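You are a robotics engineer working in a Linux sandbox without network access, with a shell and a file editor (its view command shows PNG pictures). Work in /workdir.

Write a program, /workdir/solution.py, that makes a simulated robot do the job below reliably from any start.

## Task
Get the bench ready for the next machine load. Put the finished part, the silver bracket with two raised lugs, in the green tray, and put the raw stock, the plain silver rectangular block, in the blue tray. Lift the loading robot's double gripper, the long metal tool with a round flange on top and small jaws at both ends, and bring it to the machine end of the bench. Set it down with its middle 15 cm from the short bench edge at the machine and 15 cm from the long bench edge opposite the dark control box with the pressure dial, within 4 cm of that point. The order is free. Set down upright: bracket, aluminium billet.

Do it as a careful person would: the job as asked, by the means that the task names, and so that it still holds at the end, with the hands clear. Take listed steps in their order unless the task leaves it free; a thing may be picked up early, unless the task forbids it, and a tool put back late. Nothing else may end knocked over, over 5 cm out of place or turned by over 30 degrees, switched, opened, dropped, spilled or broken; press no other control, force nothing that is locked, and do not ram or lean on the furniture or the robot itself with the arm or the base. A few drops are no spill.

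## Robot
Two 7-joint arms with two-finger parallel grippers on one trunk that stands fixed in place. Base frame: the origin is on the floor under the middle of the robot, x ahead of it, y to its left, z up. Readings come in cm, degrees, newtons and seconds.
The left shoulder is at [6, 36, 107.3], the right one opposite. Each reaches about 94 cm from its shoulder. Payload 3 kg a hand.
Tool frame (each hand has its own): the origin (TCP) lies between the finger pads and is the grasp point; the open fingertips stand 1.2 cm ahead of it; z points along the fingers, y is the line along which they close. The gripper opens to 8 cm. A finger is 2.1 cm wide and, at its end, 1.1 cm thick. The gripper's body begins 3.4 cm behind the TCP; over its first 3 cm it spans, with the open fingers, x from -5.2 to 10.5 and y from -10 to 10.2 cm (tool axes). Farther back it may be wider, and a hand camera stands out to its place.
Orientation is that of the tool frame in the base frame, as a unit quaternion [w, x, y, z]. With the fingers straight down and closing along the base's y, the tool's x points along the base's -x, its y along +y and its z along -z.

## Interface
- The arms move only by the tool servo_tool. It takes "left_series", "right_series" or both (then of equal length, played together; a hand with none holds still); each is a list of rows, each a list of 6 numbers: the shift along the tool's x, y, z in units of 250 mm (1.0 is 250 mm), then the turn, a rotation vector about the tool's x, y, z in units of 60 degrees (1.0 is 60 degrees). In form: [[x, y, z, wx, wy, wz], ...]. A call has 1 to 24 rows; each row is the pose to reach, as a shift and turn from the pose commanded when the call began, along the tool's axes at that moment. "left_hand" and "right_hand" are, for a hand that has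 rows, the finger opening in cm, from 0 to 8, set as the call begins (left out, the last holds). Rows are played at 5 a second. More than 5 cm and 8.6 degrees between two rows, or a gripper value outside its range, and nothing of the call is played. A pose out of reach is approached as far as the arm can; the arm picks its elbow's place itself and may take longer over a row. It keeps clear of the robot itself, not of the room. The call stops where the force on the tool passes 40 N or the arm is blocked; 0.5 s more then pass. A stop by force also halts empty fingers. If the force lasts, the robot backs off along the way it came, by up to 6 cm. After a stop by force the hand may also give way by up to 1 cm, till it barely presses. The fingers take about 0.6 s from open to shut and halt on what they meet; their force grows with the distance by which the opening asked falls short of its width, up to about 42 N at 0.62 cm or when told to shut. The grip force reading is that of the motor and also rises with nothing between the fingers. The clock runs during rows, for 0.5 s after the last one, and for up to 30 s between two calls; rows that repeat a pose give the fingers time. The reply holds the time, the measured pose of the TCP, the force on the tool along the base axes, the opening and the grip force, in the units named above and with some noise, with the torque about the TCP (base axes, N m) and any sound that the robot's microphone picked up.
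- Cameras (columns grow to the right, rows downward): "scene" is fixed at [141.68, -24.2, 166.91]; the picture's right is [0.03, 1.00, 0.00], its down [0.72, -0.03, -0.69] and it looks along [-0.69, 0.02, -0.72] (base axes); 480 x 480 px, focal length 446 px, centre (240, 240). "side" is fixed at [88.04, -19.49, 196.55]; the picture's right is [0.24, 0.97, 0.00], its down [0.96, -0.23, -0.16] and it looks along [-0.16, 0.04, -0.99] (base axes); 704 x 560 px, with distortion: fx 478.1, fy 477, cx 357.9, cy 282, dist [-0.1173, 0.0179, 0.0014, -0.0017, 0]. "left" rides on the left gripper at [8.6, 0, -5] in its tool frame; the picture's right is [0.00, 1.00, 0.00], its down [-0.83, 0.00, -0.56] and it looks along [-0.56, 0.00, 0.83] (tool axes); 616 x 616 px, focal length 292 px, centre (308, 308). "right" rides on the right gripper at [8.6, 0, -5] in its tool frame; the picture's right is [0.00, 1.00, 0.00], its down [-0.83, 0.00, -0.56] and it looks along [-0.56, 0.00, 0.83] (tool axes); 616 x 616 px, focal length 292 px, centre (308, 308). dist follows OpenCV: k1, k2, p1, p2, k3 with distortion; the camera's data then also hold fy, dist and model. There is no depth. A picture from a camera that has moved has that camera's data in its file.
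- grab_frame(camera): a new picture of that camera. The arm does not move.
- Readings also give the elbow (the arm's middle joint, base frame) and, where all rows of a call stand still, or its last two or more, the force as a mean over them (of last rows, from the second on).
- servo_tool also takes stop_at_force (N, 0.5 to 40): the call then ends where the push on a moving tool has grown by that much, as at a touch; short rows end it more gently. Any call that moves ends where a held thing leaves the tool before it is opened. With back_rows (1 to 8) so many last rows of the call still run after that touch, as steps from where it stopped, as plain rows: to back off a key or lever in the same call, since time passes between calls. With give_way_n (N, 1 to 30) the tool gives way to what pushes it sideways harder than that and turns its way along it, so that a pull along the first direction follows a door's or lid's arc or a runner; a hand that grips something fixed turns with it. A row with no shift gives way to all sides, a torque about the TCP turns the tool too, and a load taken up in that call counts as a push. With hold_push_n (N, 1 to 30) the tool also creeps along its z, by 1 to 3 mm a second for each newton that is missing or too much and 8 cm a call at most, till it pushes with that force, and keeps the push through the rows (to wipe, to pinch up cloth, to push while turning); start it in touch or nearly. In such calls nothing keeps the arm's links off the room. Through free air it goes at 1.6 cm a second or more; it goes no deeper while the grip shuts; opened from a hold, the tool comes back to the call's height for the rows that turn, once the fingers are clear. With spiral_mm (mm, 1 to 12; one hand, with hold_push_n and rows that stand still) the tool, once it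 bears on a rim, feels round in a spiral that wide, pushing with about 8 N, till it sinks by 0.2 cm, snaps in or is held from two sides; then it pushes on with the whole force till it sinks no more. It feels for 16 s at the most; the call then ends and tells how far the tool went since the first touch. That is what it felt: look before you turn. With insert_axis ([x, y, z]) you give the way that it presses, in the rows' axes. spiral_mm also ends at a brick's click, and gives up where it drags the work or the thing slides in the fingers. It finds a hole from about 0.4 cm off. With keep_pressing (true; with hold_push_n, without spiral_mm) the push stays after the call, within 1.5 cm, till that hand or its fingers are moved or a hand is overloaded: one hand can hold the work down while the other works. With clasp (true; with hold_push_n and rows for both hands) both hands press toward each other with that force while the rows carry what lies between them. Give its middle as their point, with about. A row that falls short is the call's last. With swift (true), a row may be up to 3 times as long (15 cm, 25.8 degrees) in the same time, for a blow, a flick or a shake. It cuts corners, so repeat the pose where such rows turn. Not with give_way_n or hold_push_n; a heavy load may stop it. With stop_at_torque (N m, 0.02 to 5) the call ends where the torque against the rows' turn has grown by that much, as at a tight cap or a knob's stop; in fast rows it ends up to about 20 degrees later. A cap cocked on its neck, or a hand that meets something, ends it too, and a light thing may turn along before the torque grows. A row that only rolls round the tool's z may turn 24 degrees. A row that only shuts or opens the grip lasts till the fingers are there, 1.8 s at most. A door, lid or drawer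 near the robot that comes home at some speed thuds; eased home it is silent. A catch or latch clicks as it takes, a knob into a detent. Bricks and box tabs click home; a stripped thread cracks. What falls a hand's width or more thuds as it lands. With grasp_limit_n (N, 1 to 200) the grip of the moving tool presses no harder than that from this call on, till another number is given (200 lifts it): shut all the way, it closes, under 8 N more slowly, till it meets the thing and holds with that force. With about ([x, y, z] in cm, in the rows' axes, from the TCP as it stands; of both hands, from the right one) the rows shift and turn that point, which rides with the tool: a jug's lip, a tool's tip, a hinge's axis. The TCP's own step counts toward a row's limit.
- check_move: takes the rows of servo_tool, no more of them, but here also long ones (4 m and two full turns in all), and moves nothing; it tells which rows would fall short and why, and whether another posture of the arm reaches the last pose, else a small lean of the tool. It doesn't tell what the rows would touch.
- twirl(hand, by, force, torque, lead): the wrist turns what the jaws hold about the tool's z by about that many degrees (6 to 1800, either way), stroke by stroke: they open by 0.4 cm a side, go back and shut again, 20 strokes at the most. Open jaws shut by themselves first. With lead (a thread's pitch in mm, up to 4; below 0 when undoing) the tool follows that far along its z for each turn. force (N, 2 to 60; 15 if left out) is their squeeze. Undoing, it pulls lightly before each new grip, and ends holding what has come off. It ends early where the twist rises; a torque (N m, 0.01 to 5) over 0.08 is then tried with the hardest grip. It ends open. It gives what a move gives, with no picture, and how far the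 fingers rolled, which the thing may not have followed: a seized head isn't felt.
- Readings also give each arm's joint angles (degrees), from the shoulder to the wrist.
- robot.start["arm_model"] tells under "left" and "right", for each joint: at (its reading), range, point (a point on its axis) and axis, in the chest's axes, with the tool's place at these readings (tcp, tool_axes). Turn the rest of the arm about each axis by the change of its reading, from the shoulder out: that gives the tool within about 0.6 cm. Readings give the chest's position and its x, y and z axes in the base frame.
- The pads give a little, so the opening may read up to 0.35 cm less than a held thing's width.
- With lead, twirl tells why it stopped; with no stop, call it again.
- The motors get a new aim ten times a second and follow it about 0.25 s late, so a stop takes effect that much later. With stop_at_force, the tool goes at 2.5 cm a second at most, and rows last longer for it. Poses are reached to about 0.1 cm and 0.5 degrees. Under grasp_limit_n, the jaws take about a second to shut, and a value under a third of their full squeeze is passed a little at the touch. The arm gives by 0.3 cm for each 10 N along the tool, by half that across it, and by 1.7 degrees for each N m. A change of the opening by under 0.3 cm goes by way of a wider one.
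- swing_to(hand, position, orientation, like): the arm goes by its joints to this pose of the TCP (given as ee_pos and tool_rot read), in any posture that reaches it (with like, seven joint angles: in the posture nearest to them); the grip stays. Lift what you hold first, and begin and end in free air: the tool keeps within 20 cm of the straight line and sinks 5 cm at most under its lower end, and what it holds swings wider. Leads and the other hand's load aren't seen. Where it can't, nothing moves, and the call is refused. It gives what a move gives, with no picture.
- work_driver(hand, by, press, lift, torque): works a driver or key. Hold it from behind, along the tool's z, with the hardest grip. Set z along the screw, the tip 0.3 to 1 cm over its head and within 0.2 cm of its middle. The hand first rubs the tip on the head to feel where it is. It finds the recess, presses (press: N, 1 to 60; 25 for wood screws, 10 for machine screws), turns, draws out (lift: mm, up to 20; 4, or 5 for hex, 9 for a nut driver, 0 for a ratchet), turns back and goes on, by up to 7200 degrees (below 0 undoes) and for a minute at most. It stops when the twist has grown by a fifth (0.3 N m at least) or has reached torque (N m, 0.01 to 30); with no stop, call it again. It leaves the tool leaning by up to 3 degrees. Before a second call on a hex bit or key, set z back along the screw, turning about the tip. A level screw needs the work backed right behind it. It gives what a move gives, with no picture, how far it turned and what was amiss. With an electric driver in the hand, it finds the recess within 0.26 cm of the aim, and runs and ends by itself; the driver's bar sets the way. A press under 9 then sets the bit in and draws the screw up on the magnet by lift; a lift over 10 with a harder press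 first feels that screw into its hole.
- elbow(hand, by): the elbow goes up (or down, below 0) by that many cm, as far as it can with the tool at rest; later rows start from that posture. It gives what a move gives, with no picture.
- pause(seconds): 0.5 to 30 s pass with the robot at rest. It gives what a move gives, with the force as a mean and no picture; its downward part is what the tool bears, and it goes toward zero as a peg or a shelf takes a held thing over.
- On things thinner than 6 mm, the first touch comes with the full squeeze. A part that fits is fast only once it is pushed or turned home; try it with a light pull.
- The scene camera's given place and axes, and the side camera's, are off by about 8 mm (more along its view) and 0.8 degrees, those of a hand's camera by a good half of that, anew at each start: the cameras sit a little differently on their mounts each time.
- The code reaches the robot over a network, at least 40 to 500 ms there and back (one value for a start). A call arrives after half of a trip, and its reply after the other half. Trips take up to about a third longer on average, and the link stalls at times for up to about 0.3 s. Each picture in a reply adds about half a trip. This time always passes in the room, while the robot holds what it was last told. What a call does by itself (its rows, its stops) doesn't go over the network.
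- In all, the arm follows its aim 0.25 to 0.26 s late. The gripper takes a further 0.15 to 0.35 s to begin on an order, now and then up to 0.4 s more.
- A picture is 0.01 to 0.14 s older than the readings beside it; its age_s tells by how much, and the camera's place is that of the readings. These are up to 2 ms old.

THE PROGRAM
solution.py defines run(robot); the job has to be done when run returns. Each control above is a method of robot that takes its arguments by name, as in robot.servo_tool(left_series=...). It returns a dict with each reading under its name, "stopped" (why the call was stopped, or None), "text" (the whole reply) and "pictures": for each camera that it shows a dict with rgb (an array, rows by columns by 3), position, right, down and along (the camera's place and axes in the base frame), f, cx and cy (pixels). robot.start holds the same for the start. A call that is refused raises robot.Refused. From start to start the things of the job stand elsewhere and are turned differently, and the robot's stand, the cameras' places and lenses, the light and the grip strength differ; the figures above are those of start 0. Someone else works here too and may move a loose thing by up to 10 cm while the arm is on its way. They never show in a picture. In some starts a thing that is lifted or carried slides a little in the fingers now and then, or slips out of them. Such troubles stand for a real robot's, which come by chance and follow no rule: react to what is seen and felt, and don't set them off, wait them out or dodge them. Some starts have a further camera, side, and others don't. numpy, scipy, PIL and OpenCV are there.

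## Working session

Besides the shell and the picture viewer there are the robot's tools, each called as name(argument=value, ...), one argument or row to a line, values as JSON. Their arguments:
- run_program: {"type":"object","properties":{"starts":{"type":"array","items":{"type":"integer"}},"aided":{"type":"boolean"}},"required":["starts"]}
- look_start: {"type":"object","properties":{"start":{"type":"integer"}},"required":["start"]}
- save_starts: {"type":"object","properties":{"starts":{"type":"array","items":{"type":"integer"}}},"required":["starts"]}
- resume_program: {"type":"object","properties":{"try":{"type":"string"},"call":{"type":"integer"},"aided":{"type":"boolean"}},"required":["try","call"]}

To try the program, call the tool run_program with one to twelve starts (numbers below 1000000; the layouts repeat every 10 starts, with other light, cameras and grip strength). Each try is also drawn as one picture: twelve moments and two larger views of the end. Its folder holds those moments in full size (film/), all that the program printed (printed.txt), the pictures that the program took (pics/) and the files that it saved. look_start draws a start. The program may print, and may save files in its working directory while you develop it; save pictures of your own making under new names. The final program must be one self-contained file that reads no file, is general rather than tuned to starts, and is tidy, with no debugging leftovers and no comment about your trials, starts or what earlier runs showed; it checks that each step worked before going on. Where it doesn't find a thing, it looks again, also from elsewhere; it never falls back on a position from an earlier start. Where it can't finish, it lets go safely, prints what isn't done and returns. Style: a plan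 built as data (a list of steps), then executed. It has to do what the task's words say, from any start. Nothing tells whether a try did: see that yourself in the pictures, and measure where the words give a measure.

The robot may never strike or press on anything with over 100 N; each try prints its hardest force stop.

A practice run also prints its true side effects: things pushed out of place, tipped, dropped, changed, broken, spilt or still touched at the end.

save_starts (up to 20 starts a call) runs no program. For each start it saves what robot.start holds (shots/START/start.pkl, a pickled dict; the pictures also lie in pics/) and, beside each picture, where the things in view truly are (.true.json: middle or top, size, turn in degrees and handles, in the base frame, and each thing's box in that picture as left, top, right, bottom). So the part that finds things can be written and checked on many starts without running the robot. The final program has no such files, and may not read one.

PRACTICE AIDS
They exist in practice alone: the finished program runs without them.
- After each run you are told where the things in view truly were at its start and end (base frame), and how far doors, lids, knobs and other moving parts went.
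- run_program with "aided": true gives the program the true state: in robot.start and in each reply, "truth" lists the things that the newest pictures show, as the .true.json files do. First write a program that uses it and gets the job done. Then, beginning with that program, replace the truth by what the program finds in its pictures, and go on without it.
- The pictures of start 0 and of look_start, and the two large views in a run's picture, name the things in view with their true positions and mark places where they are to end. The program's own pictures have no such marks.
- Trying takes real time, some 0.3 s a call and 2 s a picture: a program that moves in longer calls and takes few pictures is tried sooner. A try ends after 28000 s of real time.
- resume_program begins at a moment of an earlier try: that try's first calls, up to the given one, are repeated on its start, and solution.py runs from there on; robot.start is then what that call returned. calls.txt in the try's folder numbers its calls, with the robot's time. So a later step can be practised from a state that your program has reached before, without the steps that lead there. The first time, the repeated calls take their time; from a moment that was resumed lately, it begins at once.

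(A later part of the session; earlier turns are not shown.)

```bash
cd /workdir; cat dev/p5_plan.py dev/p6_job.py
```

```text
# ---------------------------------------------------------------- the bench and places on it

def underside(solids):
    """Points that fill the solids, close enough together to meet a tray's wall."""
    return np.vstack([np.stack(np.meshgrid(*[np.linspace(low, high, int((high - low) / 1.1) + 2)
                                             for low, high in solid.T]), -1).reshape(-1, 3)
                      for solid in solids])


class Terrain:
    """Heights over the bench: firm for the things that are known, guessed for all else on it."""

    CELL, CLUTTER_HEIGHT, MACHINE_HEIGHT = 0.5, 3.3, 100.0

    def __init__(self, corner, clutter, poses):
        self.corner, self.points = corner, workspace(self.CELL, corner.floor)
        self.inward = corner.to_own(self.points)[..., :2]
        self.firm = np.zeros(clutter.shape, np.float32)
        for pose in sorted(poses, key=lambda pose: not pose.shape.colour):
            if pose.shape.colour:
                self.firm[self.under(pose, TRAY + [[-0.3], [0.3]])] = TRAY[1, 2]
                self.firm[self.under(pose, TRAY_INSIDE)] = TRAY_INSIDE[1, 2]
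                continue
            for solid in pose.shape.solids:
                top = pose.to_base(corners(solid))[:, 2].max() - corner.floor
                self.firm = np.maximum(self.firm, np.float32(top) * self.under(pose, solid))
        self.firm[self.inward[..., 1] < -1] = self.MACHINE_HEIGHT
        unknown = clutter & (self.firm == 0) & (self.inward > 2).all(-1)
        self.guessed = np.float32(self.CLUTTER_HEIGHT) * unknown
        self.firm = cv2.dilate(self.firm, np.ones((3, 3)))

    def cells(self, points):
        index = np.round((points[..., :2] - self.points[0, 0, :2]) / self.CELL).astype(int)
        return tuple(np.moveaxis(index.clip(0, np.array(self.points.shape[:2]) - 1), -1, 0))

    def under(self, pose, solid):
        outline = np.transpose(self.cells(pose.to_base(corners(solid)))[::-1]).astype(np.int32)
        return cv2.fillConvexPoly(np.zeros(self.points.shape[:2], np.uint8), cv2.convexHull(outline), 1) > 0

    def intrusion(self, points):
        """How deep the points reach into firm things, and into guessed ones."""
        at, heights = self.cells(points), points[:, 2] - self.corner.floor
        return (self.firm[at] - heights).max(), max((self.guessed[at] - heights).max(), 0)

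    def cluttered(self, points):
        """The share of the points that lie over unknown things."""
        return (self.guessed[self.cells(points)] > 0).mean()

    def risk(self, hand):
        """A cost for looking from this hand pose: unknown things below it might be tall."""
        return hindrance(self, hand, 8) + 60 * self.cluttered(hand_points(hand, 8))

    def highest(self, points):
        return np.maximum(self.firm, self.guessed)[self.cells(points)].max() + self.corner.floor

    def clearance(self):
        """How far each cell is from any thing and from the bench's edges."""
        free = (self.firm == 0) & (self.guessed == 0) & (self.inward > 0).all(-1)
        return cv2.distanceTransform(np.pad(free[1:-1, 1:-1], 1).astype(np.uint8), cv2.DIST_L2, 5) * self.CELL


class InTray:
    """Upright in a tray, as far from its walls as the reach allows."""

    def __init__(self, tray):
        self.tray = tray

    def margin(self, points):
        return (TRAY_INSIDE[1] - abs(self.tray.to_own(points)))[..., :2].min((-1, -2))

    def spots(self, hull):
        places = grid(np.arange(-7, 7.1), np.arange(-8, 8.1), TRAY_INSIDE[1, 2]).reshape(-1, 3)
        points = self.tray.to_base(places)
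        margin = self.margin(points[:, None] + hull)
        costs = 1.5 * np.maximum(3.5 - margin, 0) ** 1.5 + 0.1 * np.linalg.norm(places[:, :2], axis=1)
        return points[margin > 0.6], costs[margin > 0.6]

    def holds(self, pose):
        return pose.upright and self.margin(pose.to_base(pose.shape.hull)) > -0.4


class AtPoint:
    """With its middle on a point of the bench."""

    def __init__(self, point):
        self.point = point

    def spots(self, hull):
        shifts = grid(*[(-1.0, 0.0, 1.0)] * 2).reshape(-1, 3)
        return self.point + shifts, 10 * np.linalg.norm(shifts, axis=1)

    def holds(self, pose):
        return pose.upright and np.linalg.norm(pose.xy - self.point[:2]) < 2.0


class OnFreeBench:
    """A roomy place on the way, well within the reach of the arm that goes on from there."""

    def __init__(self, terrain, start, shoulder):
        points, room = terrain.points[::6, ::6], terrain.clearance()[::6, ::6]
        costs = (0.1 * np.linalg.norm(points[..., :2] - start, axis=-1) + 0.6 * np.maximum(11 - room, 0)
                 + 0.3 * np.maximum(np.linalg.norm(points[..., :2] - shoulder[:2], axis=-1) - 68, 0)
                 + 0.3 * np.maximum(30 - terrain.inward[::6, ::6, 1], 0))
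        self.points, self.costs = points[room > 6], costs[room > 6]

    def spots(self, hull):
        return self.points, self.costs


# ---------------------------------------------------------------- planning one transfer

@dataclass(frozen=True)
class Grasp:
    arm: Arm
    thing: Pose
    hand: np.ndarray
    width: float
    opening: float
    cost: float

    @property
    def release(self):
        """The opening that lets go of the thing."""
        return min(self.width + 2.2, 8)

    @property
    def lookout(self):
        """Where the camera shows the thing well, on the way to the grasp."""
        back = 13 if self.thing.shape is DOUBLE_GRIPPER else 10
        return self.arm.drawn_in(self.hand - np.r_[back * tool_axes(*self.hand[3:])[:, 2], 0, 0], 0)

    def carried(self, points, hand):
        """Where points of the thing's own frame are when the hand is at this pose."""
        swing = tool_axes(*hand[3:]) @ tool_axes(*self.hand[3:]).T
        return (self.thing.to_base(points) - self.hand[:3]) @ swing.T + hand[:3]

    def follows(self, thing):
        """The same grasp on the thing at a slightly different pose."""
        yaw = wrap(thing.yaw - self.thing.yaw)
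        position = turn(2, yaw) @ (self.hand[:3] - self.thing.origin) + thing.origin
        return replace(self, thing=thing, hand=np.r_[position, self.hand[3] + yaw, self.hand[4]])


@dataclass(frozen=True)
class Transfer:
    grasp: Grasp
    hand: np.ndarray
    result: Pose
    cost: float

    def carry(self, terrain, start):
        """Waypoints from the hand's start to above the place, clear of all that is on the way."""
        grasp = self.grasp
        body = underside(grasp.thing.shape.solids) * (1.2, 1.2, 1)
        path = [start] + grasp.arm.route(start, raised(self.hand, start[2] - self.hand[2]))
        height = self.hand[2] + LIFT
        for a, b in zip(path, path[1:]):
            for hand in np.linspace(a, b, 8):
                for points in (grasp.carried(body, hand), hand_points(hand, grasp.width)):
                    top = min(terrain.highest(points), terrain.corner.floor + 6)
                    height = max(height, hand[2] + top + 1.8 - points[:, 2].min())
        height = max(height, grasp.hand[2] + LIFT)
        return [raised(hand, height - hand[2]) for hand in path]


@lru_cache
def hand_body(gap):
    return np.vstack([underside(hand_solids(gap)), corners(WRIST)])


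def hand_points(hand, gap):
    return hand_body(gap) @ tool_axes(*hand[3:]).T + hand[:3]


def hindrance(terrain, hand, gap):
    """A cost for a hand pose that is tight, infinite for one that meets something."""
    firm, guessed = terrain.intrusion(hand_points(hand, gap))
    return np.inf if firm > -0.2 else 4 * guessed + 4 * max(firm + 0.8, 0)


def cheapest(options, surcharge):
    """The option that costs least with its surcharge added, or None if that is infinite for all."""
    best = None
    for option in sorted(options, key=lambda option: option.cost)[:48]:
        least = best.cost if best else np.inf
        if option.cost < least and (cost := option.cost + surcharge(option)) < least:
            best = replace(option, cost=cost)
    return best


def grasps(arm, thing, terrain):
    """All ways in which this arm can take hold of the thing."""
    hull = thing.to_base(thing.shape.hull)
    tilts = (0,) if thing.shape is DOUBLE_GRIPPER else (-25, -12, 0, 12, 22, 30, 36, 42)
    for grip, half_turns, tilt in itertools.product(thing.shape.grips, range(-2, 2), tilts):
        closing = thing.axes[:, grip.axis]
        if abs(closing[2]) > 0.45:
            continue
        yaw = heading(closing) + 90 + 180 * half_turns
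        axes = tool_axes(yaw, tilt)
        aim = thing.to_base(grip.height * UP)
        tips = thing.floor + grip.tips if thing.upright else max(aim[2] - 1.0, thing.floor + 0.35)
        position = aim + 0.2 * axes[:, 2]
        position[2] = tips - 1.2 * axes[2, 2] + 1.05 * abs(axes[2, 0])
        position -= axes[:, 2] * max(((position - hull) @ axes[:, 2]).max() - 3.0, 0)
        cost = (grip.cost + 20 * abs(closing[2]) + 0.005 * abs(yaw - arm.hand[3])
                + 0.3 * max(arm.wrist_distance(position, yaw, tilt) - 66, 0))
        options = [Grasp(arm, thing, hand, grip.width, opening, cost + extra)
                   for hand, opening, extra in variants(np.r_[position, yaw, tilt], grip.width, thing)
                   if arm.reaches(hand[:3], *hand[3:])]
        if best := cheapest(options, lambda grasp: hindrance(terrain, grasp.hand, grasp.opening)):
            yield best


def variants(hand, width, thing):
    """The grasp itself, and at a cost with a narrower opening, off centre, higher up or askew."""
    hull = thing.to_base(thing.shape.hull)
    ahead, across, _ = turn(2, hand[3]).T
    extent = (hull - hand[:3]) @ ahead
    wide, narrow = min(width + 3, 8), np.clip(width + 1.6, 2.8, 8)
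    fits = [(opening, 0, skew, cost + abs(skew)) for opening, cost in ((wide, 0), (narrow, 2))
            for skew in (0, -15, 15)]
    fits += [(narrow, shift, 0, 12) for shift in (-0.45, 0.45) if not thing.upright]
    asides = [0] + [aside for aside in (-1.4, 1.4) if extent.min() + 0.7 < aside < extent.max() - 0.7]
    rises = [0] + [rise for rise in (0.9,) if hand[2] + rise < hull[:, 2].max() + 0.3]
    for (opening, shift, skew, cost), aside, rise in itertools.product(fits, asides, rises):
        yield (hand + np.r_[aside * ahead + shift * across + rise * UP, skew, 0], opening,
               cost + 6 * abs(aside) + 9 * rise)


def transfer_to(target, grasp, terrain):
    """The best way to set the grasped thing down at the target, or None.

    A thing that has fallen is stood up, or else laid with its top toward the arm, ready for that.
    """
    arm, thing = grasp.arm, grasp.thing
    shape, options = thing.shape, []
    tilts = {grasp.hand[4]} | (set() if thing.upright else set(range(-36, 55, 6)))
    for turned, tilt in itertools.product(range(-210, 211, 15), tilts):
        hand = np.array([0, 0, 0, grasp.hand[3] + turned, tilt])
        origin, ahead, above = grasp.carried(np.array([(0, 0, 0), (1, 0, 0), UP]), hand)
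        lean = np.degrees(np.arccos(min((above - origin)[2], 1)))
        stands = lean < (32 if shape is BRACKET else 21)
        if not stands and tilt != grasp.hand[4]:
            continue
        stance, yaw = (0, heading(ahead - origin)) if stands else (thing.stance, thing.yaw + turned)
        hull = grasp.carried(shape.hull, hand)
        foot = np.r_[(hull.min(0) + hull.max(0))[:2] / 2, hull[:, 2].min()]
        points, costs = target.spots(hull - foot)
        costs = (costs + grasp.cost + 0.06 * abs(grasp.hand[4]) + 0.012 * abs(turned)
                 + np.maximum(arm.wrist_distance(points - foot, *hand[3:]) - 69, 0)
                 + (0.4 * lean if stands else 35 + 5 * unit(points - arm.shoulder) @ (above - origin)))
        within = np.flatnonzero(arm.reaches(points - foot, *hand[3:]))
        for k in within[np.argsort(costs[within])[:6]]:
            result = Pose(shape, *points[k, :2], yaw, points[k, 2], stance)
            options.append(Transfer(grasp, np.r_[points[k] - foot, hand[3:]], result, costs[k]))

    def tightness(transfer):
        firm, guessed = terrain.intrusion(grasp.carried(underside(shape.solids), transfer.hand))
        return guessed + hindrance(terrain, transfer.hand, grasp.release) if firm < 0.1 else np.inf

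    return cheapest(options, tightness)


def transfers(arms, thing, target, terrain):
    found = (transfer_to(target, grasp, terrain) for arm in arms for grasp in grasps(arm, thing, terrain))
    return sorted(filter(None, found), key=lambda transfer: transfer.cost)


# ---------------------------------------------------------------- doing the job

class Job:
    """What is known of the bench, and the steps that a plan is made of."""

    SURVEY = (("right", ((60, -45, 32, -25, 10), (68, -26, 28, -75, 10), (62, -12, 25, 0, -10),
                         (68, -45, 28, 70, 0), (70, -28, 30, 150, 20))),
              ("left", ((60, 28, 32, 10, 10), (64, 0, 28, 60, 10), (60, 0, 25, -15, -10),
                        (68, 20, 28, -80, 5))))

    def __init__(self, robot):
        self.arms = {side: Arm(robot, side) for side in ("right", "left")}
        self.active = None
        self.floor = bench_height([View(picture, np.zeros(6)) for name, picture
                                   in robot.start["pictures"].items() if name != "side"])
        self.known, self.not_set_down = {}, set()
        self.clutter = None
        self.surveys = 0

    # ---- moving about

    def travel(self, arm, hand):
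        """Take an empty hand somewhere: first up and clear, then across with the fingers open."""
        route = arm.route_over(hand, self.floor + SAFE_HEIGHT)
        if arm.hand[2] < self.floor + 9.5:
            arm.follow([route.pop(0)], step=2.0)
        arm.follow(route, gap=8)

    def park(self, arm):
        """Draw the hand straight back from in front of its shoulder, so the elbow does not swing out."""
        home = np.array([43.0, 43.0 * arm.sign, self.floor + 32, 0, 0])
        if np.abs(arm.hand - home).max() > 3:
            self.travel(arm, home + (13, 2 * arm.sign, 0, 0, 0))
            arm.straighten()
            arm.follow([home])

    def make_way(self, arm):
        """Park the other arm, so that this one has the bench to itself."""
        self.active = arm
        for other in self.arms.values():
            if other is not arm:
                self.park(other)

    def views_from(self, arm, hands):
        self.make_way(arm)
        views = []
        for hand in hands:
            try:
                self.travel(arm, hand)
                arm.straighten()
            except Halted as halt:
                print(f"a viewpoint was not reached: {halt}")
            views.append(arm.look())
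        return views

    # ---- finding things

    def terrain(self, without=None):
        return Terrain(self.known[BENCH_CORNER], self.clutter,
                       [pose for shape, pose in self.known.items() if shape not in (BENCH_CORNER, without)])

    def floor_at(self, xy):
        in_tray = any((abs(self.known[tray].to_own(np.r_[xy, 0])) < TRAY_INSIDE[1])[:2].all()
< truncated lines 333-343 >
...lf, views):
        """Note the trays and the bench's corner, and set the cameras right by them."""
        floor = bench_height(views)
        trays = [find_tray(tray, views, floor) for tray in TRAYS]
        if not all(trays):
            return False
        self.known = {tray.shape: tray for tray in trays}
        self.calibrate(views, (16, 12, 8, 5))
        found = (find_corner(views, self.floor, tray.xy) for tray in trays)
        corner = max(filter(None, found), key=lambda pose: pose.score, default=None)
        if not corner or any(agreement(self.known[tray], views) < tray.sure for tray in TRAYS):
            return False
        self.known[BENCH_CORNER] = corner
        self.calibrate(views, (12, 8, 5, 3))
        return True

    def survey(self, wanted):
        """Look over the whole bench, from other places each time; gives the things not found."""
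        shift = np.array([3, 4, 3, 15, 5]) * (0, 1, -1)[self.surveys % 3] + (0, 0, self.floor, 0, 0)
        self.surveys += 1
        views = [view for side, hands in self.SURVEY
                 for view in self.views_from(self.arms[side], hands + shift)]
        first = BENCH_CORNER not in self.known
        if first and not self.find_bench(views):
            return wanted
        self.watch_trays(views)
        doubtful = {}
        for shape in wanted:
            tiles = self.tiles(views, 10 if shape is DOUBLE_GRIPPER else 2)
            found = self.recognise(shape, views, tiles, shape.rests[:1] if first else shape.rests)
            if first and found and found[0].score > shape.sure + 0.05:
                self.known[shape] = found[0]
                self.calibrate(views, (5, 3))
            else:
                doubtful[shape] = found[:3]
        if first:
            self.map_clutter(views)
        return [shape for shape, found in doubtful.items()
                if not any(self.inspect(shape, pose.xy) for pose in found)]

    def map_clutter(self, views):
        """Mark where no view shows bare bench and no known thing stands."""
        bare, _ = tint_map(views, "bare", workspace(Terrain.CELL, self.floor))
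        self.clutter = np.zeros(bare.shape, bool)
        near_known = cv2.dilate(np.uint8(self.terrain().firm > 0), np.ones((7, 7))) > 0
        covered = np.uint8((bare < 0.25) & ~near_known)
        self.clutter = cv2.morphologyEx(covered, cv2.MORPH_OPEN, np.ones((3, 3))) > 0

    def on_bench(self, xy, margin):
        return (self.known[BENCH_CORNER].to_own(np.r_[xy, 0])[:2] > margin).all()

    def tiles(self, views, least, around=None, radius=np.inf):
        """Busy tiles on the bench that an arm can reach."""
        return [(*xy, self.floor_at(xy)) for xy in busy_tiles(views, self.floor, least)
                if self.on_bench(xy, -2)
                and min(np.hypot(*(arm.shoulder[:2] - xy)) for arm in self.arms.values()) < 100
                and (around is None or np.hypot(*(around - xy)) < radius)]

    def recognise(self, shape, views, tiles, attitudes):
        """Fitted poses of the thing in these tiles, the likeliest first."""
        def rated(pose):
            return replace(pose, score=pose.score * loneliness(pose, views))

        def plausible(pose):
            return self.on_bench(pose.xy, 0) and colourful(pose, views) < 0.92

        rough = best_few(search(shape, views, tiles, attitudes), 60, 2, 15)
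        rough = best_few(map(rated, filter(plausible, rough)), 12, 2, 25)
        found = [fitted(replace(pose, floor=self.floor_at(pose.xy)), views) for pose in rough]
        return sorted((pose for pose in found if plausible(pose) and not self.is_another(pose, views)),
                      key=lambda pose: -rated(pose).score)

    def is_another(self, pose, views):
        """Whether another thing that is known to be there explains the place better."""
        others = [other for shape, other in self.known.items() if shape in THINGS and shape is not pose.shape]
        return any(other.covers(pose.xy) and fitted(other, views).score > min(pose.score, other.shape.sure)
                   for other in others)

    def notice(self, shape, views, xy, radius):
        """Search the views around a place; note the thing if it is surely there."""
        terrain = self.terrain(shape)

        def certain(pose):
            doubt = 0.05 * pose.leaning + 0.15 * terrain.cluttered(pose.to_base(shape.points))
            return pose.score > shape.sure + doubt

        def propped(pose):
            return terrain.highest(pose.to_base(shape.points)) > pose.floor + 1.5

        found = self.recognise(shape, views, self.tiles(views, 1, xy, radius), shape.rests)
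        if not any(map(certain, found)):
            tiles = [(*pose.xy, pose.floor) for pose in found if propped(pose)]
            found = filter(propped, self.recognise(shape, views, tiles[:3], shape.leans))
        pose, before = next(filter(certain, found), None), self.known.get(shape)
        if not pose:
            return None
        if shape is BILLET and pose.stance and before:
            pose = fallen_from(before, pose)
        self.known[shape] = pose
        return pose

    def inspect(self, shape, xy, distance=30):
        """Look for the thing around a place, from two sides."""
        target = np.r_[xy, self.floor]
        arm = min(self.arms.values(),
                  key=lambda arm: np.linalg.norm(target - arm.shoulder) - 10 * (arm is self.active))
        views = self.views_from(arm, arm.viewpoints(target, distance, self.terrain().risk))
        if not views:
            return None
        self.watch_trays(views)
        return self.notice(shape, views, xy, 0.6 * distance)

    def find(self, shape):
        """See the thing afresh: near where it last was, or else anywhere on the bench."""
        last = self.known.get(shape)
        if last and any(self.inspect(shape, last.xy, distance) for distance in (30, 40)):
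            return True
        return any(not self.survey([shape]) for _ in range(2))

    def watch_trays(self, views):
        """Follow the trays that these views show, in case one has been moved."""
        for shape in TRAYS:
            before, now = self.known[shape], find_tray(shape, views, self.floor)
            if now and np.linalg.norm(now.xy - before.xy) < 20:
                now = fitted(now, views, slack=1.6)
                if now.score > max(shape.sure, agreement(before, views) + 0.15):
                    self.known[shape] = now

    # ---- moving things

    def target(self, place):
        if place in TRAYS:
            return InTray(self.known[place])
        return AtPoint(self.known[BENCH_CORNER].to_base(np.array([*place, 0.0])))

    def choose(self, thing, place):
        """A transfer to the place, or else to a free spot from which one is possible."""
        terrain, target, arms = self.terrain(thing.shape), self.target(place), self.arms.values()
        if thing.upright:
            for transfer in transfers(arms, thing, target, terrain)[:10]:
                if self.playable(transfer, terrain):
                    return transfer, target
        middle = target.spots(np.zeros((1, 3)))[0].mean(0)
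        last = min(arms, key=lambda arm: np.linalg.norm(middle - arm.shoulder))
        spot = OnFreeBench(terrain, thing.xy, last.shoulder)

        def leads_on(result):
            if result.stance:
                return any(onward.result.stance == 0 for onward in transfers(arms, result, spot, terrain))
            return not thing.upright or transfers([last], result, target, terrain)

        for transfer in transfers(arms, thing, spot, terrain)[:20]:
            if leads_on(transfer.result) and self.playable(transfer, terrain):
                return transfer, spot
        return None, None

    def playable(self, transfer, terrain):
        grasp = transfer.grasp
        self.make_way(grasp.arm)
        return grasp.arm.can_follow(
            grasp.arm.route_over(grasp.lookout, self.floor + SAFE_HEIGHT)
            + [grasp.hand] + transfer.carry(terrain, grasp.hand) + [transfer.hand])

    def still_there(self, grasp):
        """The grasp, corrected by a new picture; fails if the thing is not where it was."""
        views = [grasp.arm.look()]
        seen = fitted(grasp.thing, views)
        if seen.score < seen.shape.sure or not alike(seen, grasp.thing, 0.8, 8):
            raise Halted("it is not where it was")
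        return grasp.follows(seen)

    def pick_up(self, grasp):
        arm = grasp.arm
        self.travel(arm, grasp.lookout)
        grasp = self.still_there(grasp)
        arm.follow([raised(grasp.hand, 4.5)], step=2.5)
        grasp = self.still_there(grasp)
        arm.follow([raised(grasp.hand, 4.0)], gap=grasp.opening)
        if arm.lower(grasp.hand, force=5, step=0.4) and arm.hand[2] > grasp.hand[2] + 0.5:
            raise Halted("the fingers met something on the way down")
        arm.set_fingers(0)
        if abs(arm.gap - grasp.width) > 0.9:
            arm.set_fingers(grasp.opening)
            raise Halted("the fingers did not close on it")
        return replace(grasp, hand=np.r_[arm.hand[:3], grasp.hand[3:]])

    @staticmethod
    def holding(grasp):
        return grasp.arm.gap > max(grasp.width - 1.2, 0.3)

    def carry(self, transfer, place, target):
        """Bring the held thing above its place, following a tray that has been moved."""
        grasp, arm = transfer.grasp, transfer.grasp.arm
        shape = grasp.thing.shape
        for _ in range(4):
            lifted, *onward = transfer.carry(self.terrain(shape), arm.hand)
            for waypoints in ([lifted], onward):
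                arm.follow(waypoints, step=CARRY_STEP)
                if not self.holding(grasp):
                    raise Halted("it slipped out of the fingers")
            if not isinstance(target, InTray):
                return transfer
            held = [grasp.carried(shape.hull, raised(arm.hand, slide)) for slide in (0, -1)]
            self.watch_trays([arm.look(held)])
            if alike(self.known[place], target.tray, 0.5, 4):
                return transfer
            terrain, target = self.terrain(shape), self.target(place)
            transfer = transfer_to(target, grasp, terrain)
            if not transfer:
                target = OnFreeBench(terrain, arm.hand[:2], arm.shoulder)
                transfer = transfer_to(target, grasp, terrain)
            if not transfer:
                break
        raise Halted("its place keeps changing")

    def set_down(self, grasp, hand):
        """Lower the held thing till the bench bears it, and let go."""
        arm = grasp.arm
        force = 3 + max(-arm.read("ft_force")[2], 0)
        touched = (arm.lower(raised(hand, 1.8), force + 1, step=0.4)
                   or arm.lower(raised(hand, -1.2), force, step=0.15))
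        if not self.holding(grasp):
            raise Halted("it slipped out of the fingers")
        if not touched or arm.hand[2] > hand[2] + 1.9:
            raise Halted("it did not come to stand where it should")
        self.let_go(grasp)

    def let_go(self, grasp):
        grasp.arm.set_fingers(grasp.release)
        grasp.arm.follow([raised(grasp.arm.hand, 5)], step=1.5)

    def recover(self, grasp):
        """After a halt: set down what is still held, or else note about where it was lost."""
        arm, shape = grasp.arm, grasp.thing.shape
        way_back = grasp.hand[:2] - arm.hand[:2]
        shift = unit(way_back) * min(np.linalg.norm(way_back), STOPPING_WAY) - way_back
        self.known[shape] = grasp.thing.nudged(*shift, arm.hand[3] - grasp.hand[3])
        if self.holding(grasp):
            terrain = self.terrain(shape)
            transfer = transfer_to(OnFreeBench(terrain, arm.hand[:2], arm.shoulder), grasp, terrain)
            if transfer:
                with suppress(Halted):
                    arm.follow(transfer.carry(terrain, arm.hand), step=CARRY_STEP)
                    self.known[shape] = transfer.result
            arm.lower(raised(arm.hand, self.floor + 1.5 - arm.hand[2]), force=4, step=0.3)
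            self.let_go(grasp)

    def move(self, transfer, place, target):
        """Carry out one transfer; gives whether the thing was then seen where it was put."""
        grasp, shape = self.pick_up(transfer.grasp), transfer.grasp.thing.shape
        hand = raised(transfer.hand, grasp.hand[2] - transfer.grasp.hand[2])
        self.not_set_down.add(shape)
        try:
            transfer = self.carry(replace(transfer, grasp=grasp, hand=hand), place, target)
            self.set_down(grasp, transfer.hand)
        except Halted:
            self.recover(grasp)
            raise
        self.not_set_down.remove(shape)
        self.known[shape] = transfer.result
        views = self.views_from(grasp.arm, [raised(replace(grasp, hand=transfer.hand).lookout, 3)])
        self.watch_trays(views)
        return bool(self.notice(shape, views, transfer.result.xy, 8))

    # ---- the steps

    def look_around(self):
        missing = THINGS
        for _ in range(3):
            missing = missing and self.survey(missing)
        return not missing

    def bring(self, shape, place):
        """Get the thing to its place, whatever happens to it on the way."""
        seen = shape in self.known
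        for _ in range(ATTEMPTS):
            if not (seen or self.find(shape)):
                return False
            if self.target(place).holds(self.known[shape]) and shape not in self.not_set_down:
                return True
            try:
                transfer, target = self.choose(self.known[shape], place)
                if not transfer:
                    print(f"{shape.name}: no way to move it was found")
                    return False
                seen = self.move(transfer, place, target)
            except Halted as halt:
                print(f"{shape.name}: {halt}; looking again")
                seen = False
        return False

    def confirm(self, shape, place):
        """See that the thing is still at its place, and bring it back if it is not."""
        return self.find(shape) and self.bring(shape, place)

    def stand_clear(self):
        for arm in self.arms.values():
            self.park(arm)
        return True


ERRANDS = [(DOUBLE_GRIPPER, (15.0, 15.0)), (BILLET, BLUE_TRAY), (BRACKET, GREEN_TRAY)]
PLAN = ([("look over the bench", Job.look_around, ())]
        + [(f"bring the {shape.name} to its place", Job.bring, (shape, place)) for shape, place in ERRANDS]
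        + [(f"see the {shape.name} at its place", Job.confirm, (shape, place)) for shape, place in ERRANDS]
        + [("take the hands clear", Job.stand_clear, ())])


def run(robot):
    job = Job(robot)
    for title, step, arguments in PLAN:
        try:
            done = step(job, *arguments)
        except Halted as halt:
            print(f"{title}: {halt}")
            done = False
        print(f"{'done' if done else 'NOT DONE'}: {title}")
```

```bash
cd /workdir; cat dev/p1_geometry.py dev/p2_shapes.py dev/p4_arm.py; cat dev/t17.py
```

```text
"""Ready the loading bench: the double gripper to the machine end, two parts into their trays.

The things are found by fitting box models of them to the edges in the hand cameras' pictures.
Lengths are in cm and angles in degrees, in the robot's base frame unless said otherwise.
"""
import itertools
from contextlib import suppress
from dataclasses import dataclass, replace
from functools import cached_property, lru_cache

import cv2
import numpy as np
from scipy.optimize import least_squares
from scipy.spatial.transform import Rotation

UP = np.array([0.0, 0.0, 1.0])
WORKSPACE = ((30.0, 115.0), (-90.0, 75.0))
TILE = 6.0
MOUNT_STIFFNESS = 5.0
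CAMERA, CAMERA_AXIS = np.array([8.6, 0, -5]), np.array([-0.563, 0, 0.826])
SAFE_HEIGHT = 12.0
LIFT = 5.0
CARRY_STEP = 1.5
STOPPING_WAY = 6.0
ATTEMPTS = 12


# ---------------------------------------------------------------- geometry

def turn(axis, angle):
    """The matrix of a turn about the x, y or z axis (0, 1, 2)."""
    c, s = np.cos(np.radians(angle)), np.sin(np.radians(angle))
    a, b = (axis + 1) % 3, (axis + 2) % 3
    matrix = np.eye(3)
    matrix[a, a], matrix[a, b], matrix[b, a], matrix[b, b] = c, -s, s, c
    return matrix


def heading(vector):
    return np.degrees(np.arctan2(vector[1], vector[0]))


def wrap(angle, period=360):
    return (angle + period / 2) % period - period / 2


def unit(vectors):
    return vectors / (np.linalg.norm(vectors, axis=-1, keepdims=True) + 1e-9)


def box(x, y, z):
    """A box from its three spans; a single number is a size centred on zero."""
    return np.array([(-s / 2, s / 2) if np.isscalar(s) else sorted(s) for s in (x, y, z)]).T


def corners(solid):
    return np.array(list(itertools.product(*solid.T)))


def grid(xs, ys, z=0.0):
    """Points of a level grid, indexed [x, y]."""
    return np.stack(np.broadcast_arrays(np.asarray(xs)[:, None], np.asarray(ys), z), -1)


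# ---------------------------------------------------------------- what the things look like

@dataclass(frozen=True)
class Grip:
    """The fingers close along this axis of a thing, on this width.

    They aim at this height of the thing; if it stands, their tips stay this far above its foot.
    """
    axis: int
    width: float
    height: float
    tips: float = 0.0
    cost: float = 0.0


class Shape:
    """A thing as boxes: x along its length, z up, the origin in the middle of its foot.

    Marks are further edge points and extras further solids that show no straight edges.
    Falls are the turns (axis, angle) that lead from upright to its other stances.
    Rests and leans are its attitudes (stance, roll, pitch) on a flat floor and against a rim.
    Sure is the agreement with the pictures above which the thing counts as seen.
    """

    def __init__(self, name, boxes, spacing, marks=(), extras=(), grips=(), falls=(),
                 sure=0.42, outline_only=False, colour=None):
        self.name, self.spacing, self.grips, self.sure = name, spacing, grips, sure
        self.outline_only, self.colour = outline_only, colour
        self.boxes = np.reshape(boxes, (-1, 2, 3))
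        self.solids = list(boxes) + list(extras)
        self.hull = np.vstack([corners(solid) for solid in self.solids])
        self.stances = [np.eye(3)] + [turn(*fall) for fall in falls]
        self.rests = [(stance, 0, 0) for stance in range(len(self.stances))]
        self.leans = [(stance, *slant) for stance, _, _ in self.rests for angle in (-40, -20, 20, 40)
                      for slant in ((angle, 0), (0, angle))]
        samples = [sample for solid in boxes for sample in self._edges(solid, spacing)] + list(marks)
        self.points, self.tangents, *self.faces = np.array(samples, float).transpose(1, 0, 2)

    @staticmethod
    def _edges(solid, spacing):
        """Points along a box's edges, each with its direction and its two faces' normals."""
        axes = np.eye(3)
        for along, i, j in itertools.product(range(3), (0, 1), (0, 1)):
            a, b = (along + 1) % 3, (along + 2) % 3
            stops = np.linspace(*solid[:, along], int(np.ptp(solid[:, along]) / spacing) + 1)
            for stop in (stops[1:] + stops[:-1]) / 2:
                point = axes[along] * stop + axes[a] * solid[i, a] + axes[b] * solid[j, b]
                yield point, axes[along], axes[a] * (2 * i - 1), axes[b] * (2 * j - 1)

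    def showing(self, eye):
        """Which edge points an eye sees."""
        rays = eye - self.points
        first, second = ((rays * face).sum(1) > 0 for face in self.faces)
        if self.outline_only:
            return first ^ second
        walls = self.boxes + np.array([[0.03], [-0.03]])
        hits = (walls[:, :, None] - self.points) / (rays + 1e-9)
        enter, leave = hits.min(1).max(-1), hits.max(1).min(-1)
        return (first | second) & ~((enter < leave) & (leave > 0)).any(0)


@dataclass(frozen=True)
class Pose:
    """A thing at rest on a level floor in one of its stances (0 is standing); it may be leaning."""
    shape: Shape
    x: float
    y: float
    yaw: float
    floor: float
    stance: int = 0
    roll: float = 0.0
    pitch: float = 0.0
    score: float = 0.0

    @property
    def xy(self):
        return np.array([self.x, self.y])

    @property
    def leaning(self):
        return bool(self.roll or self.pitch)

    @property
    def upright(self):
        return not (self.stance or self.leaning)

    @cached_property
    def axes(self):
        return turn(2, self.yaw) @ turn(0, self.roll) @ turn(1, self.pitch) @ self.shape.stances[self.stance]

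    @cached_property
    def origin(self):
        hull = self.shape.hull @ self.axes.T
        middle = self.axes[:, 2] * self.shape.hull[:, 2].max() / 2
        return np.array([self.x - middle[0], self.y - middle[1], self.floor - hull[:, 2].min()])

    def to_base(self, points):
        return points @ self.axes.T + self.origin

    def to_own(self, points):
        return (points - self.origin) @ self.axes

    def covers(self, xy):
        """Whether this place on the floor is under the thing or right beside it."""
        point, boxes = self.to_own(np.r_[xy, self.floor + 1.8]), self.shape.boxes
        return ((boxes[:, 0] - 1 < point) & (point < boxes[:, 1] + 1)).all(1).any()

    def nudged(self, x=0.0, y=0.0, yaw=0.0, roll=0.0, pitch=0.0, floor=0.0):
        return replace(self, x=self.x + x, y=self.y + y, yaw=self.yaw + yaw, roll=self.roll + roll,
                       pitch=self.pitch + pitch, floor=self.floor + floor)


BILLET = Shape(
    "billet", [box(5.0, 2.2, (0, 4.0))], spacing=0.4,
    grips=(Grip(1, 2.2, 2.0, 0.45), Grip(0, 5.0, 2.0, 0.45, cost=1), Grip(2, 4.0, 2.0),
           Grip(1, 2.2, 2.8, 1.3, cost=4), Grip(0, 5.0, 2.8, 1.3, cost=5)),
    falls=((0, 90), (1, 90)))
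BRACKET = Shape(
    "bracket",
    [box(6.6, 2.4, (0, 0.6)), box(5.6, 0.8, (0.6, 2.95))]
    + [box((1.9 * end, 2.9 * end), 1.4, (3.2, 3.6)) for end in (-1, 1)], spacing=0.4,
    grips=(Grip(1, 0.8, 2.8, 1.0), Grip(0, 5.8, 2.8, 1.7, cost=6), Grip(2, 3.1, 1.5)),
    falls=((0, 99.5),))
DOUBLE_GRIPPER = Shape(
    "double gripper",
    [box(11.5, 6.2, (2.6, 3.5))]
    + [box((2.4 * end, 7.8 * end), 4.2, (0, 2.6)) for end in (-1, 1)]
    + [box((9.1 * end, 11.0 * end), (0.95 * side, 1.8 * side), (0.7, 1.9))
       for end in (-1, 1) for side in (-1, 1)],
    spacing=0.7, extras=[box(13.0, 12.0, (0, 2.6)), box(4, 4, (3.5, 4.6))],
    marks=[(turn(2, angle) @ (radius, 0, 4.6), turn(2, angle)[:, 1], UP, UP)
           for radius, step in ((2.0, 20), (1.05, 40)) for angle in range(0, 360, step)],
    grips=(Grip(1, 6.2, 3.0, 2.2),), sure=0.27)
TRAY = box(16.4, 19.4, (0, 2.35))
TRAY_INSIDE = box(15.8, 18.8, (0, 0.4))
GREEN_TRAY = Shape("green tray", [TRAY], spacing=0.8, sure=0.55, outline_only=True, colour="green")
BLUE_TRAY = Shape("blue tray", [TRAY], spacing=0.8, sure=0.55, outline_only=True, colour="blue")
BENCH_CORNER = Shape(
    "bench corner", [], spacing=1.5, extras=[box(0, 0, 0)], outline_only=True,
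    marks=[((0, y, 0), (0, 1, 0), UP, (-1, 0, 0)) for y in np.arange(1, 120, 1.5)]
    + [((x, 0, 0), (1, 0, 0), UP, (0, -1, 0)) for x in np.arange(1, 40, 1.5)])
TRAYS, THINGS = (GREEN_TRAY, BLUE_TRAY), (DOUBLE_GRIPPER, BILLET, BRACKET)


# ---------------------------------------------------------------- the arms

class Halted(Exception):
    """A motion did not end as it was meant to."""


def tool_axes(yaw, tilt):
    """Fingers down; the camera looks toward the yaw, and a positive tilt raises it."""
    return turn(2, yaw) @ np.diag([-1.0, 1.0, -1.0]) @ turn(1, tilt)


def raised(hand, by):
    return hand + (0, 0, by, 0, 0)


class Arm:
    """One arm. A hand pose is [x, y, z, yaw, tilt]; the yaw counts whole turns of the wrist."""

    STRETCH, FOLD, TOOL_LENGTH, WRIST_OFFSET = 71.0, 30.0, 20.7, 8.8
    WRIST_RANGE, ELBOW_DRIFT = (-195, 100), 10

    def __init__(self, robot, side):
        self.robot, self.side, self.reply = robot, side, robot.start
        self.sign = 1 if side == "left" else -1
        self.shoulder = np.array([6.0, 36.0 * self.sign, 107.3])
        self.mount = np.zeros(6)

    def read(self, name):
        return self.reply[f"{self.side}_{name}"]

    @property
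    def gap(self):
        return self.read("finger_gap")

    @property
    def axes(self):
        return Rotation.from_quat(np.roll(self.read("tool_rot"), -1)).as_matrix()

    @property
    def hand(self):
        position, axes = np.array(self.read("ee_pos")), self.axes
        about = heading(position - self.shoulder) + self.sign * self.read("joint angles")[6]
        yaw = about + wrap(heading(axes[:, 1]) - 90 - about)
        return np.r_[position, yaw, heading((-axes[2, 2], axes[2, 0]))]

    def wrist_distance(self, positions, yaw, tilt):
        fingers = tool_axes(yaw, tilt)[:, 2]
        flange = positions - self.TOOL_LENGTH * fingers - self.shoulder
        forearm = unit(flange * (1, 1, 0)) - 0.27 * UP
        offset = unit(forearm - (forearm @ fingers)[..., None] * fingers)
        return np.linalg.norm(flange - self.WRIST_OFFSET * offset, axis=-1)

    def reaches(self, positions, yaw, tilt):
        distance = self.wrist_distance(positions, yaw, tilt)
        wrist = self.sign * (yaw - heading((positions - self.shoulder).T))
        return ((self.FOLD < distance) & (distance < self.STRETCH)
                & (self.WRIST_RANGE[0] < wrist) & (wrist < self.WRIST_RANGE[1]))

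    def drawn_in(self, hand, spare=1.0):
        """The pose, drawn toward the shoulder as far as the arm's reach demands."""
        for _ in range(3):
            excess = max(self.wrist_distance(hand[:3], *hand[3:]) + spare - self.STRETCH, 0)
            hand = hand - np.r_[excess * unit((hand[:3] - self.shoulder)[:2]), 0, 0, 0]
        return hand

    def route(self, start, goal):
        """Waypoints after the start, as straight as the reach allows."""
        change = goal - start
        count = int(max(np.linalg.norm(change[:3]) / 14, np.linalg.norm(change[3:]) / 30)) + 1
        return [self.drawn_in(start + change * k / count) for k in range(1, count)] + [goal]

    def route_over(self, goal, height):
        """Waypoints from here to the goal that cross the bench at this height or above."""
        start, end = (self.drawn_in(raised(hand, max(height - hand[2], 0)), 0) for hand in (self.hand, goal))
        return [start] + self.route(start, end) + [goal]

    def _rows(self, hands):
        """Hand poses as rows for the servo; their turns go on smoothly beyond half a turn."""
        position, axes = self.hand[:3], self.axes
        rows, turned = [], np.zeros(3)
        for hand in hands:
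            short = Rotation.from_matrix(axes.T @ tool_axes(*hand[3:])).as_rotvec(degrees=True)
            turned = short if np.linalg.norm(short - turned) < 180 else short - 360 * unit(short)
            rows.append(np.r_[(hand[:3] - position) @ axes / 25, turned / 60].tolist())
        return rows

    def can_follow(self, waypoints):
        chosen = np.unique(np.linspace(0, len(waypoints) - 1, 24).round().astype(int))
        try:
            reply = self.robot.check_move(**{f"{self.side}_series": self._rows(waypoints[k] for k in chosen)})
        except self.robot.Refused:
            return False
        return "fall short" not in reply["text"]

    def servo(self, rows, gap=None, **options):
        """One call of the servo; gives the reason for a stop, if there was one."""
        options[f"{self.side}_series"] = rows
        if gap is not None:
            options[f"{self.side}_hand"] = float(gap)
        try:
            self.reply = self.robot.servo_tool(**options)
        except self.robot.Refused as refusal:
            raise Halted(f"a move was refused: {refusal}") from refusal
        return self.reply["stopped"]

    def play(self, hands, gap=None, **options):
        return self.servo(self._rows(hands), gap, **options)

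    def follow(self, waypoints, step=4.0, gap=None):
        """Move through the waypoints, easing into and out of each call, and check the arrival."""
        self.level()
        path = np.vstack([self.hand, *waypoints])
        legs = np.diff(path, axis=0)
        rows = np.maximum(np.linalg.norm(legs[:, :3], axis=1) / step,
                          np.linalg.norm(legs[:, 3:], axis=1) / (1.6 * step))
        marks = np.r_[0, np.cumsum(rows + 1e-6)]
        bounds = np.linspace(0, marks[-1], int(marks[-1] / 20) + 2)
        for begin, end in zip(bounds, bounds[1:]):
            start, count = self.hand, int(end - begin) + 3
            paces = np.minimum(np.minimum(np.arange(count), np.arange(count)[::-1]) / 3 + 1 / 3, 1)
            if paces.sum() < end - begin:
                paces = np.ones(count)
            stops = np.r_[begin + (end - begin) * np.cumsum(paces) / paces.sum(), end]
            stopped = self.play(np.transpose([np.interp(stops, marks, column) for column in path.T]), gap)
            if stopped:
                if "blocked" in stopped:
                    self.back_off(start)
                raise Halted(stopped)
        miss = self.hand - path[-1]
        if np.linalg.norm(miss[:3]) > 1.0 or np.linalg.norm(miss[3:]) > 4.0:
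            raise Halted("the hand fell short")

    def level(self):
        """Take out a sideways lean that a halted move has left in the hand."""
        row = np.array(self._rows([self.hand])[0])
        count = int(np.linalg.norm(row[3:]) * 60 / 3)
        if count:
            self.servo(np.linspace(0 * row, row, min(count, 23) + 2)[1:].tolist())

    def back_off(self, toward):
        """Retrace a few centimetres, so that the arm does not stay leaning on something."""
        way = toward - self.hand
        share = 4 / max(np.linalg.norm(way[:3]), np.linalg.norm(way[3:]) / 4, 4)
        self.play(np.linspace(self.hand, self.hand + share * way, 5)[1:])

    def straighten(self):
        """Bring an elbow that has drifted to the side back over the line to the hand."""
        joints = self.read("joint angles")
        if abs(joints[2]) > self.ELBOW_DRIFT:
            like = [-self.sign * heading(self.hand[:3] - self.shoulder), joints[1], 0.0, *joints[3:]]
            with suppress(self.robot.Refused):
                self.reply = self.robot.swing_to(hand=self.side, position=self.read("ee_pos"),
                                                 orientation=self.read("tool_rot"), like=like)

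    def lower(self, goal, force, step):
        """Go straight to the goal, or till a touch; gives whether there was one."""
        start = self.hand
        count = min(int(np.linalg.norm((goal - start)[:3]) / step) + 1, 24)
        return bool(self.play(np.linspace(start, goal, count + 1)[1:], stop_at_force=force))

    def set_fingers(self, gap):
        self.play([self.hand] * 5, gap)

    def look(self, held=()):
        """A view from the hand's camera without the hand and the points that it holds."""
        picture = self.robot.grab_frame(camera=self.side)["pictures"][self.side]
        body, _, _, *fingers = hand_solids(self.gap)
        hidden = [corners(solid) @ self.axes.T + self.hand[:3] for solid in [body, *fingers]]
        return View(picture, self.mount, hidden + list(held))

    def viewpoints(self, target, distance, risk):
        """Two hand poses, not far from the present one, that show the target from two sides."""
        ranked = []
        about = heading(target - self.shoulder)
        for wrist, tilt in itertools.product(range(-180, 91, 15), (-15, 10, 30)):
            yaw = about + self.sign * wrist
            axes = tool_axes(yaw, tilt)
            hand = self.drawn_in(np.r_[target - axes @ (CAMERA + distance * CAMERA_AXIS), yaw, tilt], 2)
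            ray = unit(target - hand[:3] - axes @ CAMERA)
            off_axis, oblique = np.degrees(np.arccos(np.clip([ray @ axes @ CAMERA_AXIS, -ray[2]], -1, 1)))
            cost = 2 * off_axis + abs(oblique - 25) + 0.1 * abs(yaw - self.hand[3]) + risk(hand)
            if self.reaches(hand[:3], yaw, tilt) and cost < np.inf:
                ranked.append((cost, hand))
        hands = [hand for _, hand in sorted(ranked, key=lambda entry: entry[0])]
        return hands[:1] + [hand for hand in hands if 40 < abs(hand[3] - hands[0][3]) < 95][:1]


__name__='x'
exec(open('/workdir/dev/t9.py').read())
for k in range(10):
    j=cached(k); c=j.known[BENCH_CORNER]; j.known[DOUBLE_GRIPPER]=replace(j.known[DOUBLE_GRIPPER],x=c.x+15,y=c.y+15)
    t0=time.time(); tr,tg=j.choose(j.known[BILLET],BLUE_TRAY); g=tr.grasp
    print(k,g.arm.side,g.width,g.hand.round(1),tr.hand.round(1),'tips',round(hand_points(g.hand,g.opening)[:,2].min()-j.floor,2),f'{tr.cost:.1f}',type(tg).__name__,'margin %.1f'%InTray(j.known[BLUE_TRAY]).margin(tr.result.to_base(BILLET.hull)),f'{time.time()-t0:.1f}s')
```

```bash
cd /workdir; export OMP_NUM_THREADS=1 OPENBLAS_NUM_THREADS=1; cat dev/t9.py | head -40; cat dev/debug.py; sed -n 60,80p dev/p6_job.py
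```

```text
exec(open('/workdir/dev/tools.py').read())
exec(''.join(open(f).read() for f in sorted(glob.glob('/workdir/dev/p[4-6]_*.py'))))
import time
class R:
    start=pickle.load(open('/workdir/shots/3/start.pkl','rb'))
    Refused=Exception
def mkjob():
    j=Job.__new__(Job); j.arms={s:Arm(R,s) for s in ('right','left')}; j.active=None; j.known={}; j.not_set_down=set(); j.clutter=None; j.surveys=0
    j.playable=lambda *a:True
    return j
SH={s.name:s for s in (*TRAYS,*THINGS,BENCH_CORNER)}
def cached(k):
    j=mkjob(); K,j.clutter,j.floor=pickle.load(open(f'/workdir/dev/world{k}.pkl','rb'))
    j.known={SH[n]:Pose(SH[n],*v) for n,v in K.items()}; return j
if __name__=='__main__' and sys.argv[1:]==['make']:
  for k in range(10):
    run=[r for r in sorted(glob.glob('/workdir/runs/0*_start*')) if int(r.split('start')[1])%10==k and os.path.exists(r+'/log.pkl')][-1]
    j=mkjob(); L=pickle.load(open(run+'/log.pkl','rb'))[:9]; V=[mkview(r['pictures'][c],j.arms[c].mount,r['gap']) for n,c,r in L]; T=L[-1][2]['all']
    print(run,j.find_bench(V))
    for s,n in ((DOUBLE_GRIPPER,'dg'),(BILLET,'billet'),(BRACKET,'bracket')): j.known[s]=truepose(T,n)
    j.map_clutter(V)
    pickle.dump(({s.name:(p.x,p.y,p.yaw,p.floor) for s,p in j.known.items()},j.clutter,j.floor),open(f'/workdir/dev/world{k}.pkl','wb'))


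# ======== development harness
import pickle, time, traceback, io, contextlib
_run=run
_NAMES={'billet':'aluminium billet','bracket':'clamped bracket','double gripper':'double gripper','green tray':'out tray','blue tray':'tray'}
class Spy:
    def __init__(s,r): s._r=r; s.start=r.start; s.Refused=r.Refused; s.T={}; s.n=0; s.log=[]; s.t=0; s.last=r.start; s.note(r.start); s.elbow_y=0; s.arm=[]
    def note(s,r):
        for t in r.get('truth',[]):
            o=s.T.get(t['name']); c=t.get('centre',t.get('top'))
            if o and t['name'] in _NAMES.values() and (np.linalg.norm(np.subtract(c,o.get('centre',o.get('top'))))>.25 or abs(t.get('tilt',0)-o.get('tilt',0))>2): print(f"      truth {t['name']} {c} yaw {t.get('yaw')} tilt {t.get('tilt')}")
            s.T[t['name']]=t
    def __getattr__(s,name):
        f=getattr(s._r,name)
        def call(**kw):
            r=f(**kw); s.n+=1
            if name=='check_move':
                if 'short' in r['text']: print(f'    [{s.n}] check:',r['text'][:150])
            elif name=='grab_frame':
                s.note(r); c=kw['camera']; s.log.append((s.n,c,{'pictures':r['pictures'],'gap':s.last.get(c+'_finger_gap'),'all':dict(s.T),'mount':JOB.arms[c].mount.copy() if c in JOB.arms else None}))
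            else:
                if name=='swing_to': kw={kw['hand']+'_series':0}
                s.arm.append(f"{s.n} {name} {r['t']} "+' '.join(f"{h} {np.round(r[h+'_ee_pos']).astype(int)} e {np.round(r[h+'_elbow']).astype(int)} j {np.round(r[h+'_joint angles']).astype(int)}" for h in ('left','right') if h+'_series' in kw))
                s.last=r; s.t=r['t']; h='left' if 'left_series' in kw else 'right'; s.elbow_y=min(s.elbow_y,r['right_elbow'][1])
                if r['stopped'] or (h+'_hand' in kw and kw[h+'_hand']==0): print(f"    [{s.n}] t={s.t} {h} {r[h+'_ee_pos']} gap {r[h+'_finger_gap']} F {r[h+'_ft_force']} {(r['stopped'] or '').split(';')[0].replace('the force on the tool changed by as much as was asked','touch')}")
                extra=[l for l in r['text'].split('\n') if not l.startswith(('t:','left_','right_','chest','left joints','right joints','stopped'))]
                if extra: print(f'    [{s.n}] note',extra)
            return r
        return call
def _err(p):
    t=SPY.T.get(_NAMES.get(p.shape.name)); e=''
    if t:
        c=t.get('centre',t.get('top')); d=p.xy-c[:2]
        e=f" err {np.hypot(*d):.2f} {wrap(p.yaw-t['yaw']-(90 if p.shape is BRACKET else 0),180):.1f}"
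    return f"{p.shape.name} ({p.x:.1f},{p.y:.1f}) yaw {p.yaw:.0f} st {p.stance} sc {p.score:.2f}{e}"
def _wrap(name,fn):
    old=getattr(Job,name)
    def new(self,*a,**k):
        t0=time.process_time(); r=old(self,*a,**k); fn(self,a,r,time.process_time()-t0); return r
    setattr(Job,name,new)
_wrap('survey',lambda j,a,r,t:print(f'  [{SPY.n}] survey {t:.0f}s floor {j.floor:.2f}','; '.join(_err(p) for p in j.known.values())))
_wrap('recognise',lambda j,a,r,t:print(f'  [{SPY.n}] recognise {len(a[1])}v {len(a[2])}t {t:.0f}s',r and _err(r[0]),[(p.stance,round(float(p.score),2)) for p in r[1:] if not alike(p,r[0],1,10)][:3]))
_wrap('choose',lambda j,a,r,t:print(f'  [{SPY.n}] choose {t:.0f}s',r[0] and f"{r[0].grasp.arm.side} w {r[0].grasp.width} open {r[0].grasp.opening} pick {r[0].grasp.hand.round(1)} put {r[0].hand.round(1)} cost {r[0].cost:.1f} {type(r[1]).__name__}"))
_fitted=fitted
def _still(self,grasp,_old=Job.still_there):
    global fitted
    def f(*a): p=_fitted(*a); print(f'  [{SPY.n}] still?',_err(p)); return p
    fitted=f
    try: return _old(self,grasp)
    finally: fitted=_fitted
Job.still_there=_still
def _watch(self,views,_old=Job.watch_trays):
    b={t:self.known.get(t) for t in TRAYS}; _old(self,views)
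    for t in TRAYS:
        if self.known.get(t) is not b[t]: print(f'  [{SPY.n}] tray update',_err(self.known[t]))
Job.watch_trays=_watch
_init=Job.__init__
def _i(self,r):
    global JOB
    JOB=self; _init(self,r)
Job.__init__=_i
def run(robot):
    global SPY
    SPY=Spy(robot); out=io.StringIO()
    try:
        with contextlib.redirect_stdout(out): _run(SPY)
    except Exception: out.write(traceback.format_exc())
    out.write(f'elbow y min {SPY.elbow_y}\n')
    open('debug.txt','w').write(out.getvalue())
    open('arm.txt','w').write('\n'.join(SPY.arm))
    pass
    print(' | '.join(l[:70] for l in out.getvalue().split('\n') if l and not l.startswith((' ','done','elbow')))[:600])
                       [pose for shape, pose in self.known.items() if shape not in (BENCH_CORNER, without)])

    def floor_at(self, xy):
        in_tray = any((abs(self.known[tray].to_own(np.r_[xy, 0])) < TRAY_INSIDE[1])[:2].all()
                      for tray in TRAYS)
        return self.floor + in_tray * TRAY_INSIDE[1, 2]

    def calibrate(self, views, reaches):
        """Fit the cameras' mounts, the bench's height and all that is known to the views."""
        poses = align([(pose, views) for pose in self.known.values()], reaches,
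                      [arm.mount for arm in self.arms.values()])
        self.known = {pose.shape: pose for pose in poses}
        self.floor = self.known[GREEN_TRAY].floor

    def find_bench(self, views):
        """Note the trays and the bench's corner, and set the cameras right by them."""
        floor = bench_height(views)
        trays = [find_tray(tray, views, floor) for tray in TRAYS]
        if not all(trays):
            return False
        self.known = {tray.shape: tray for tray in trays}
```

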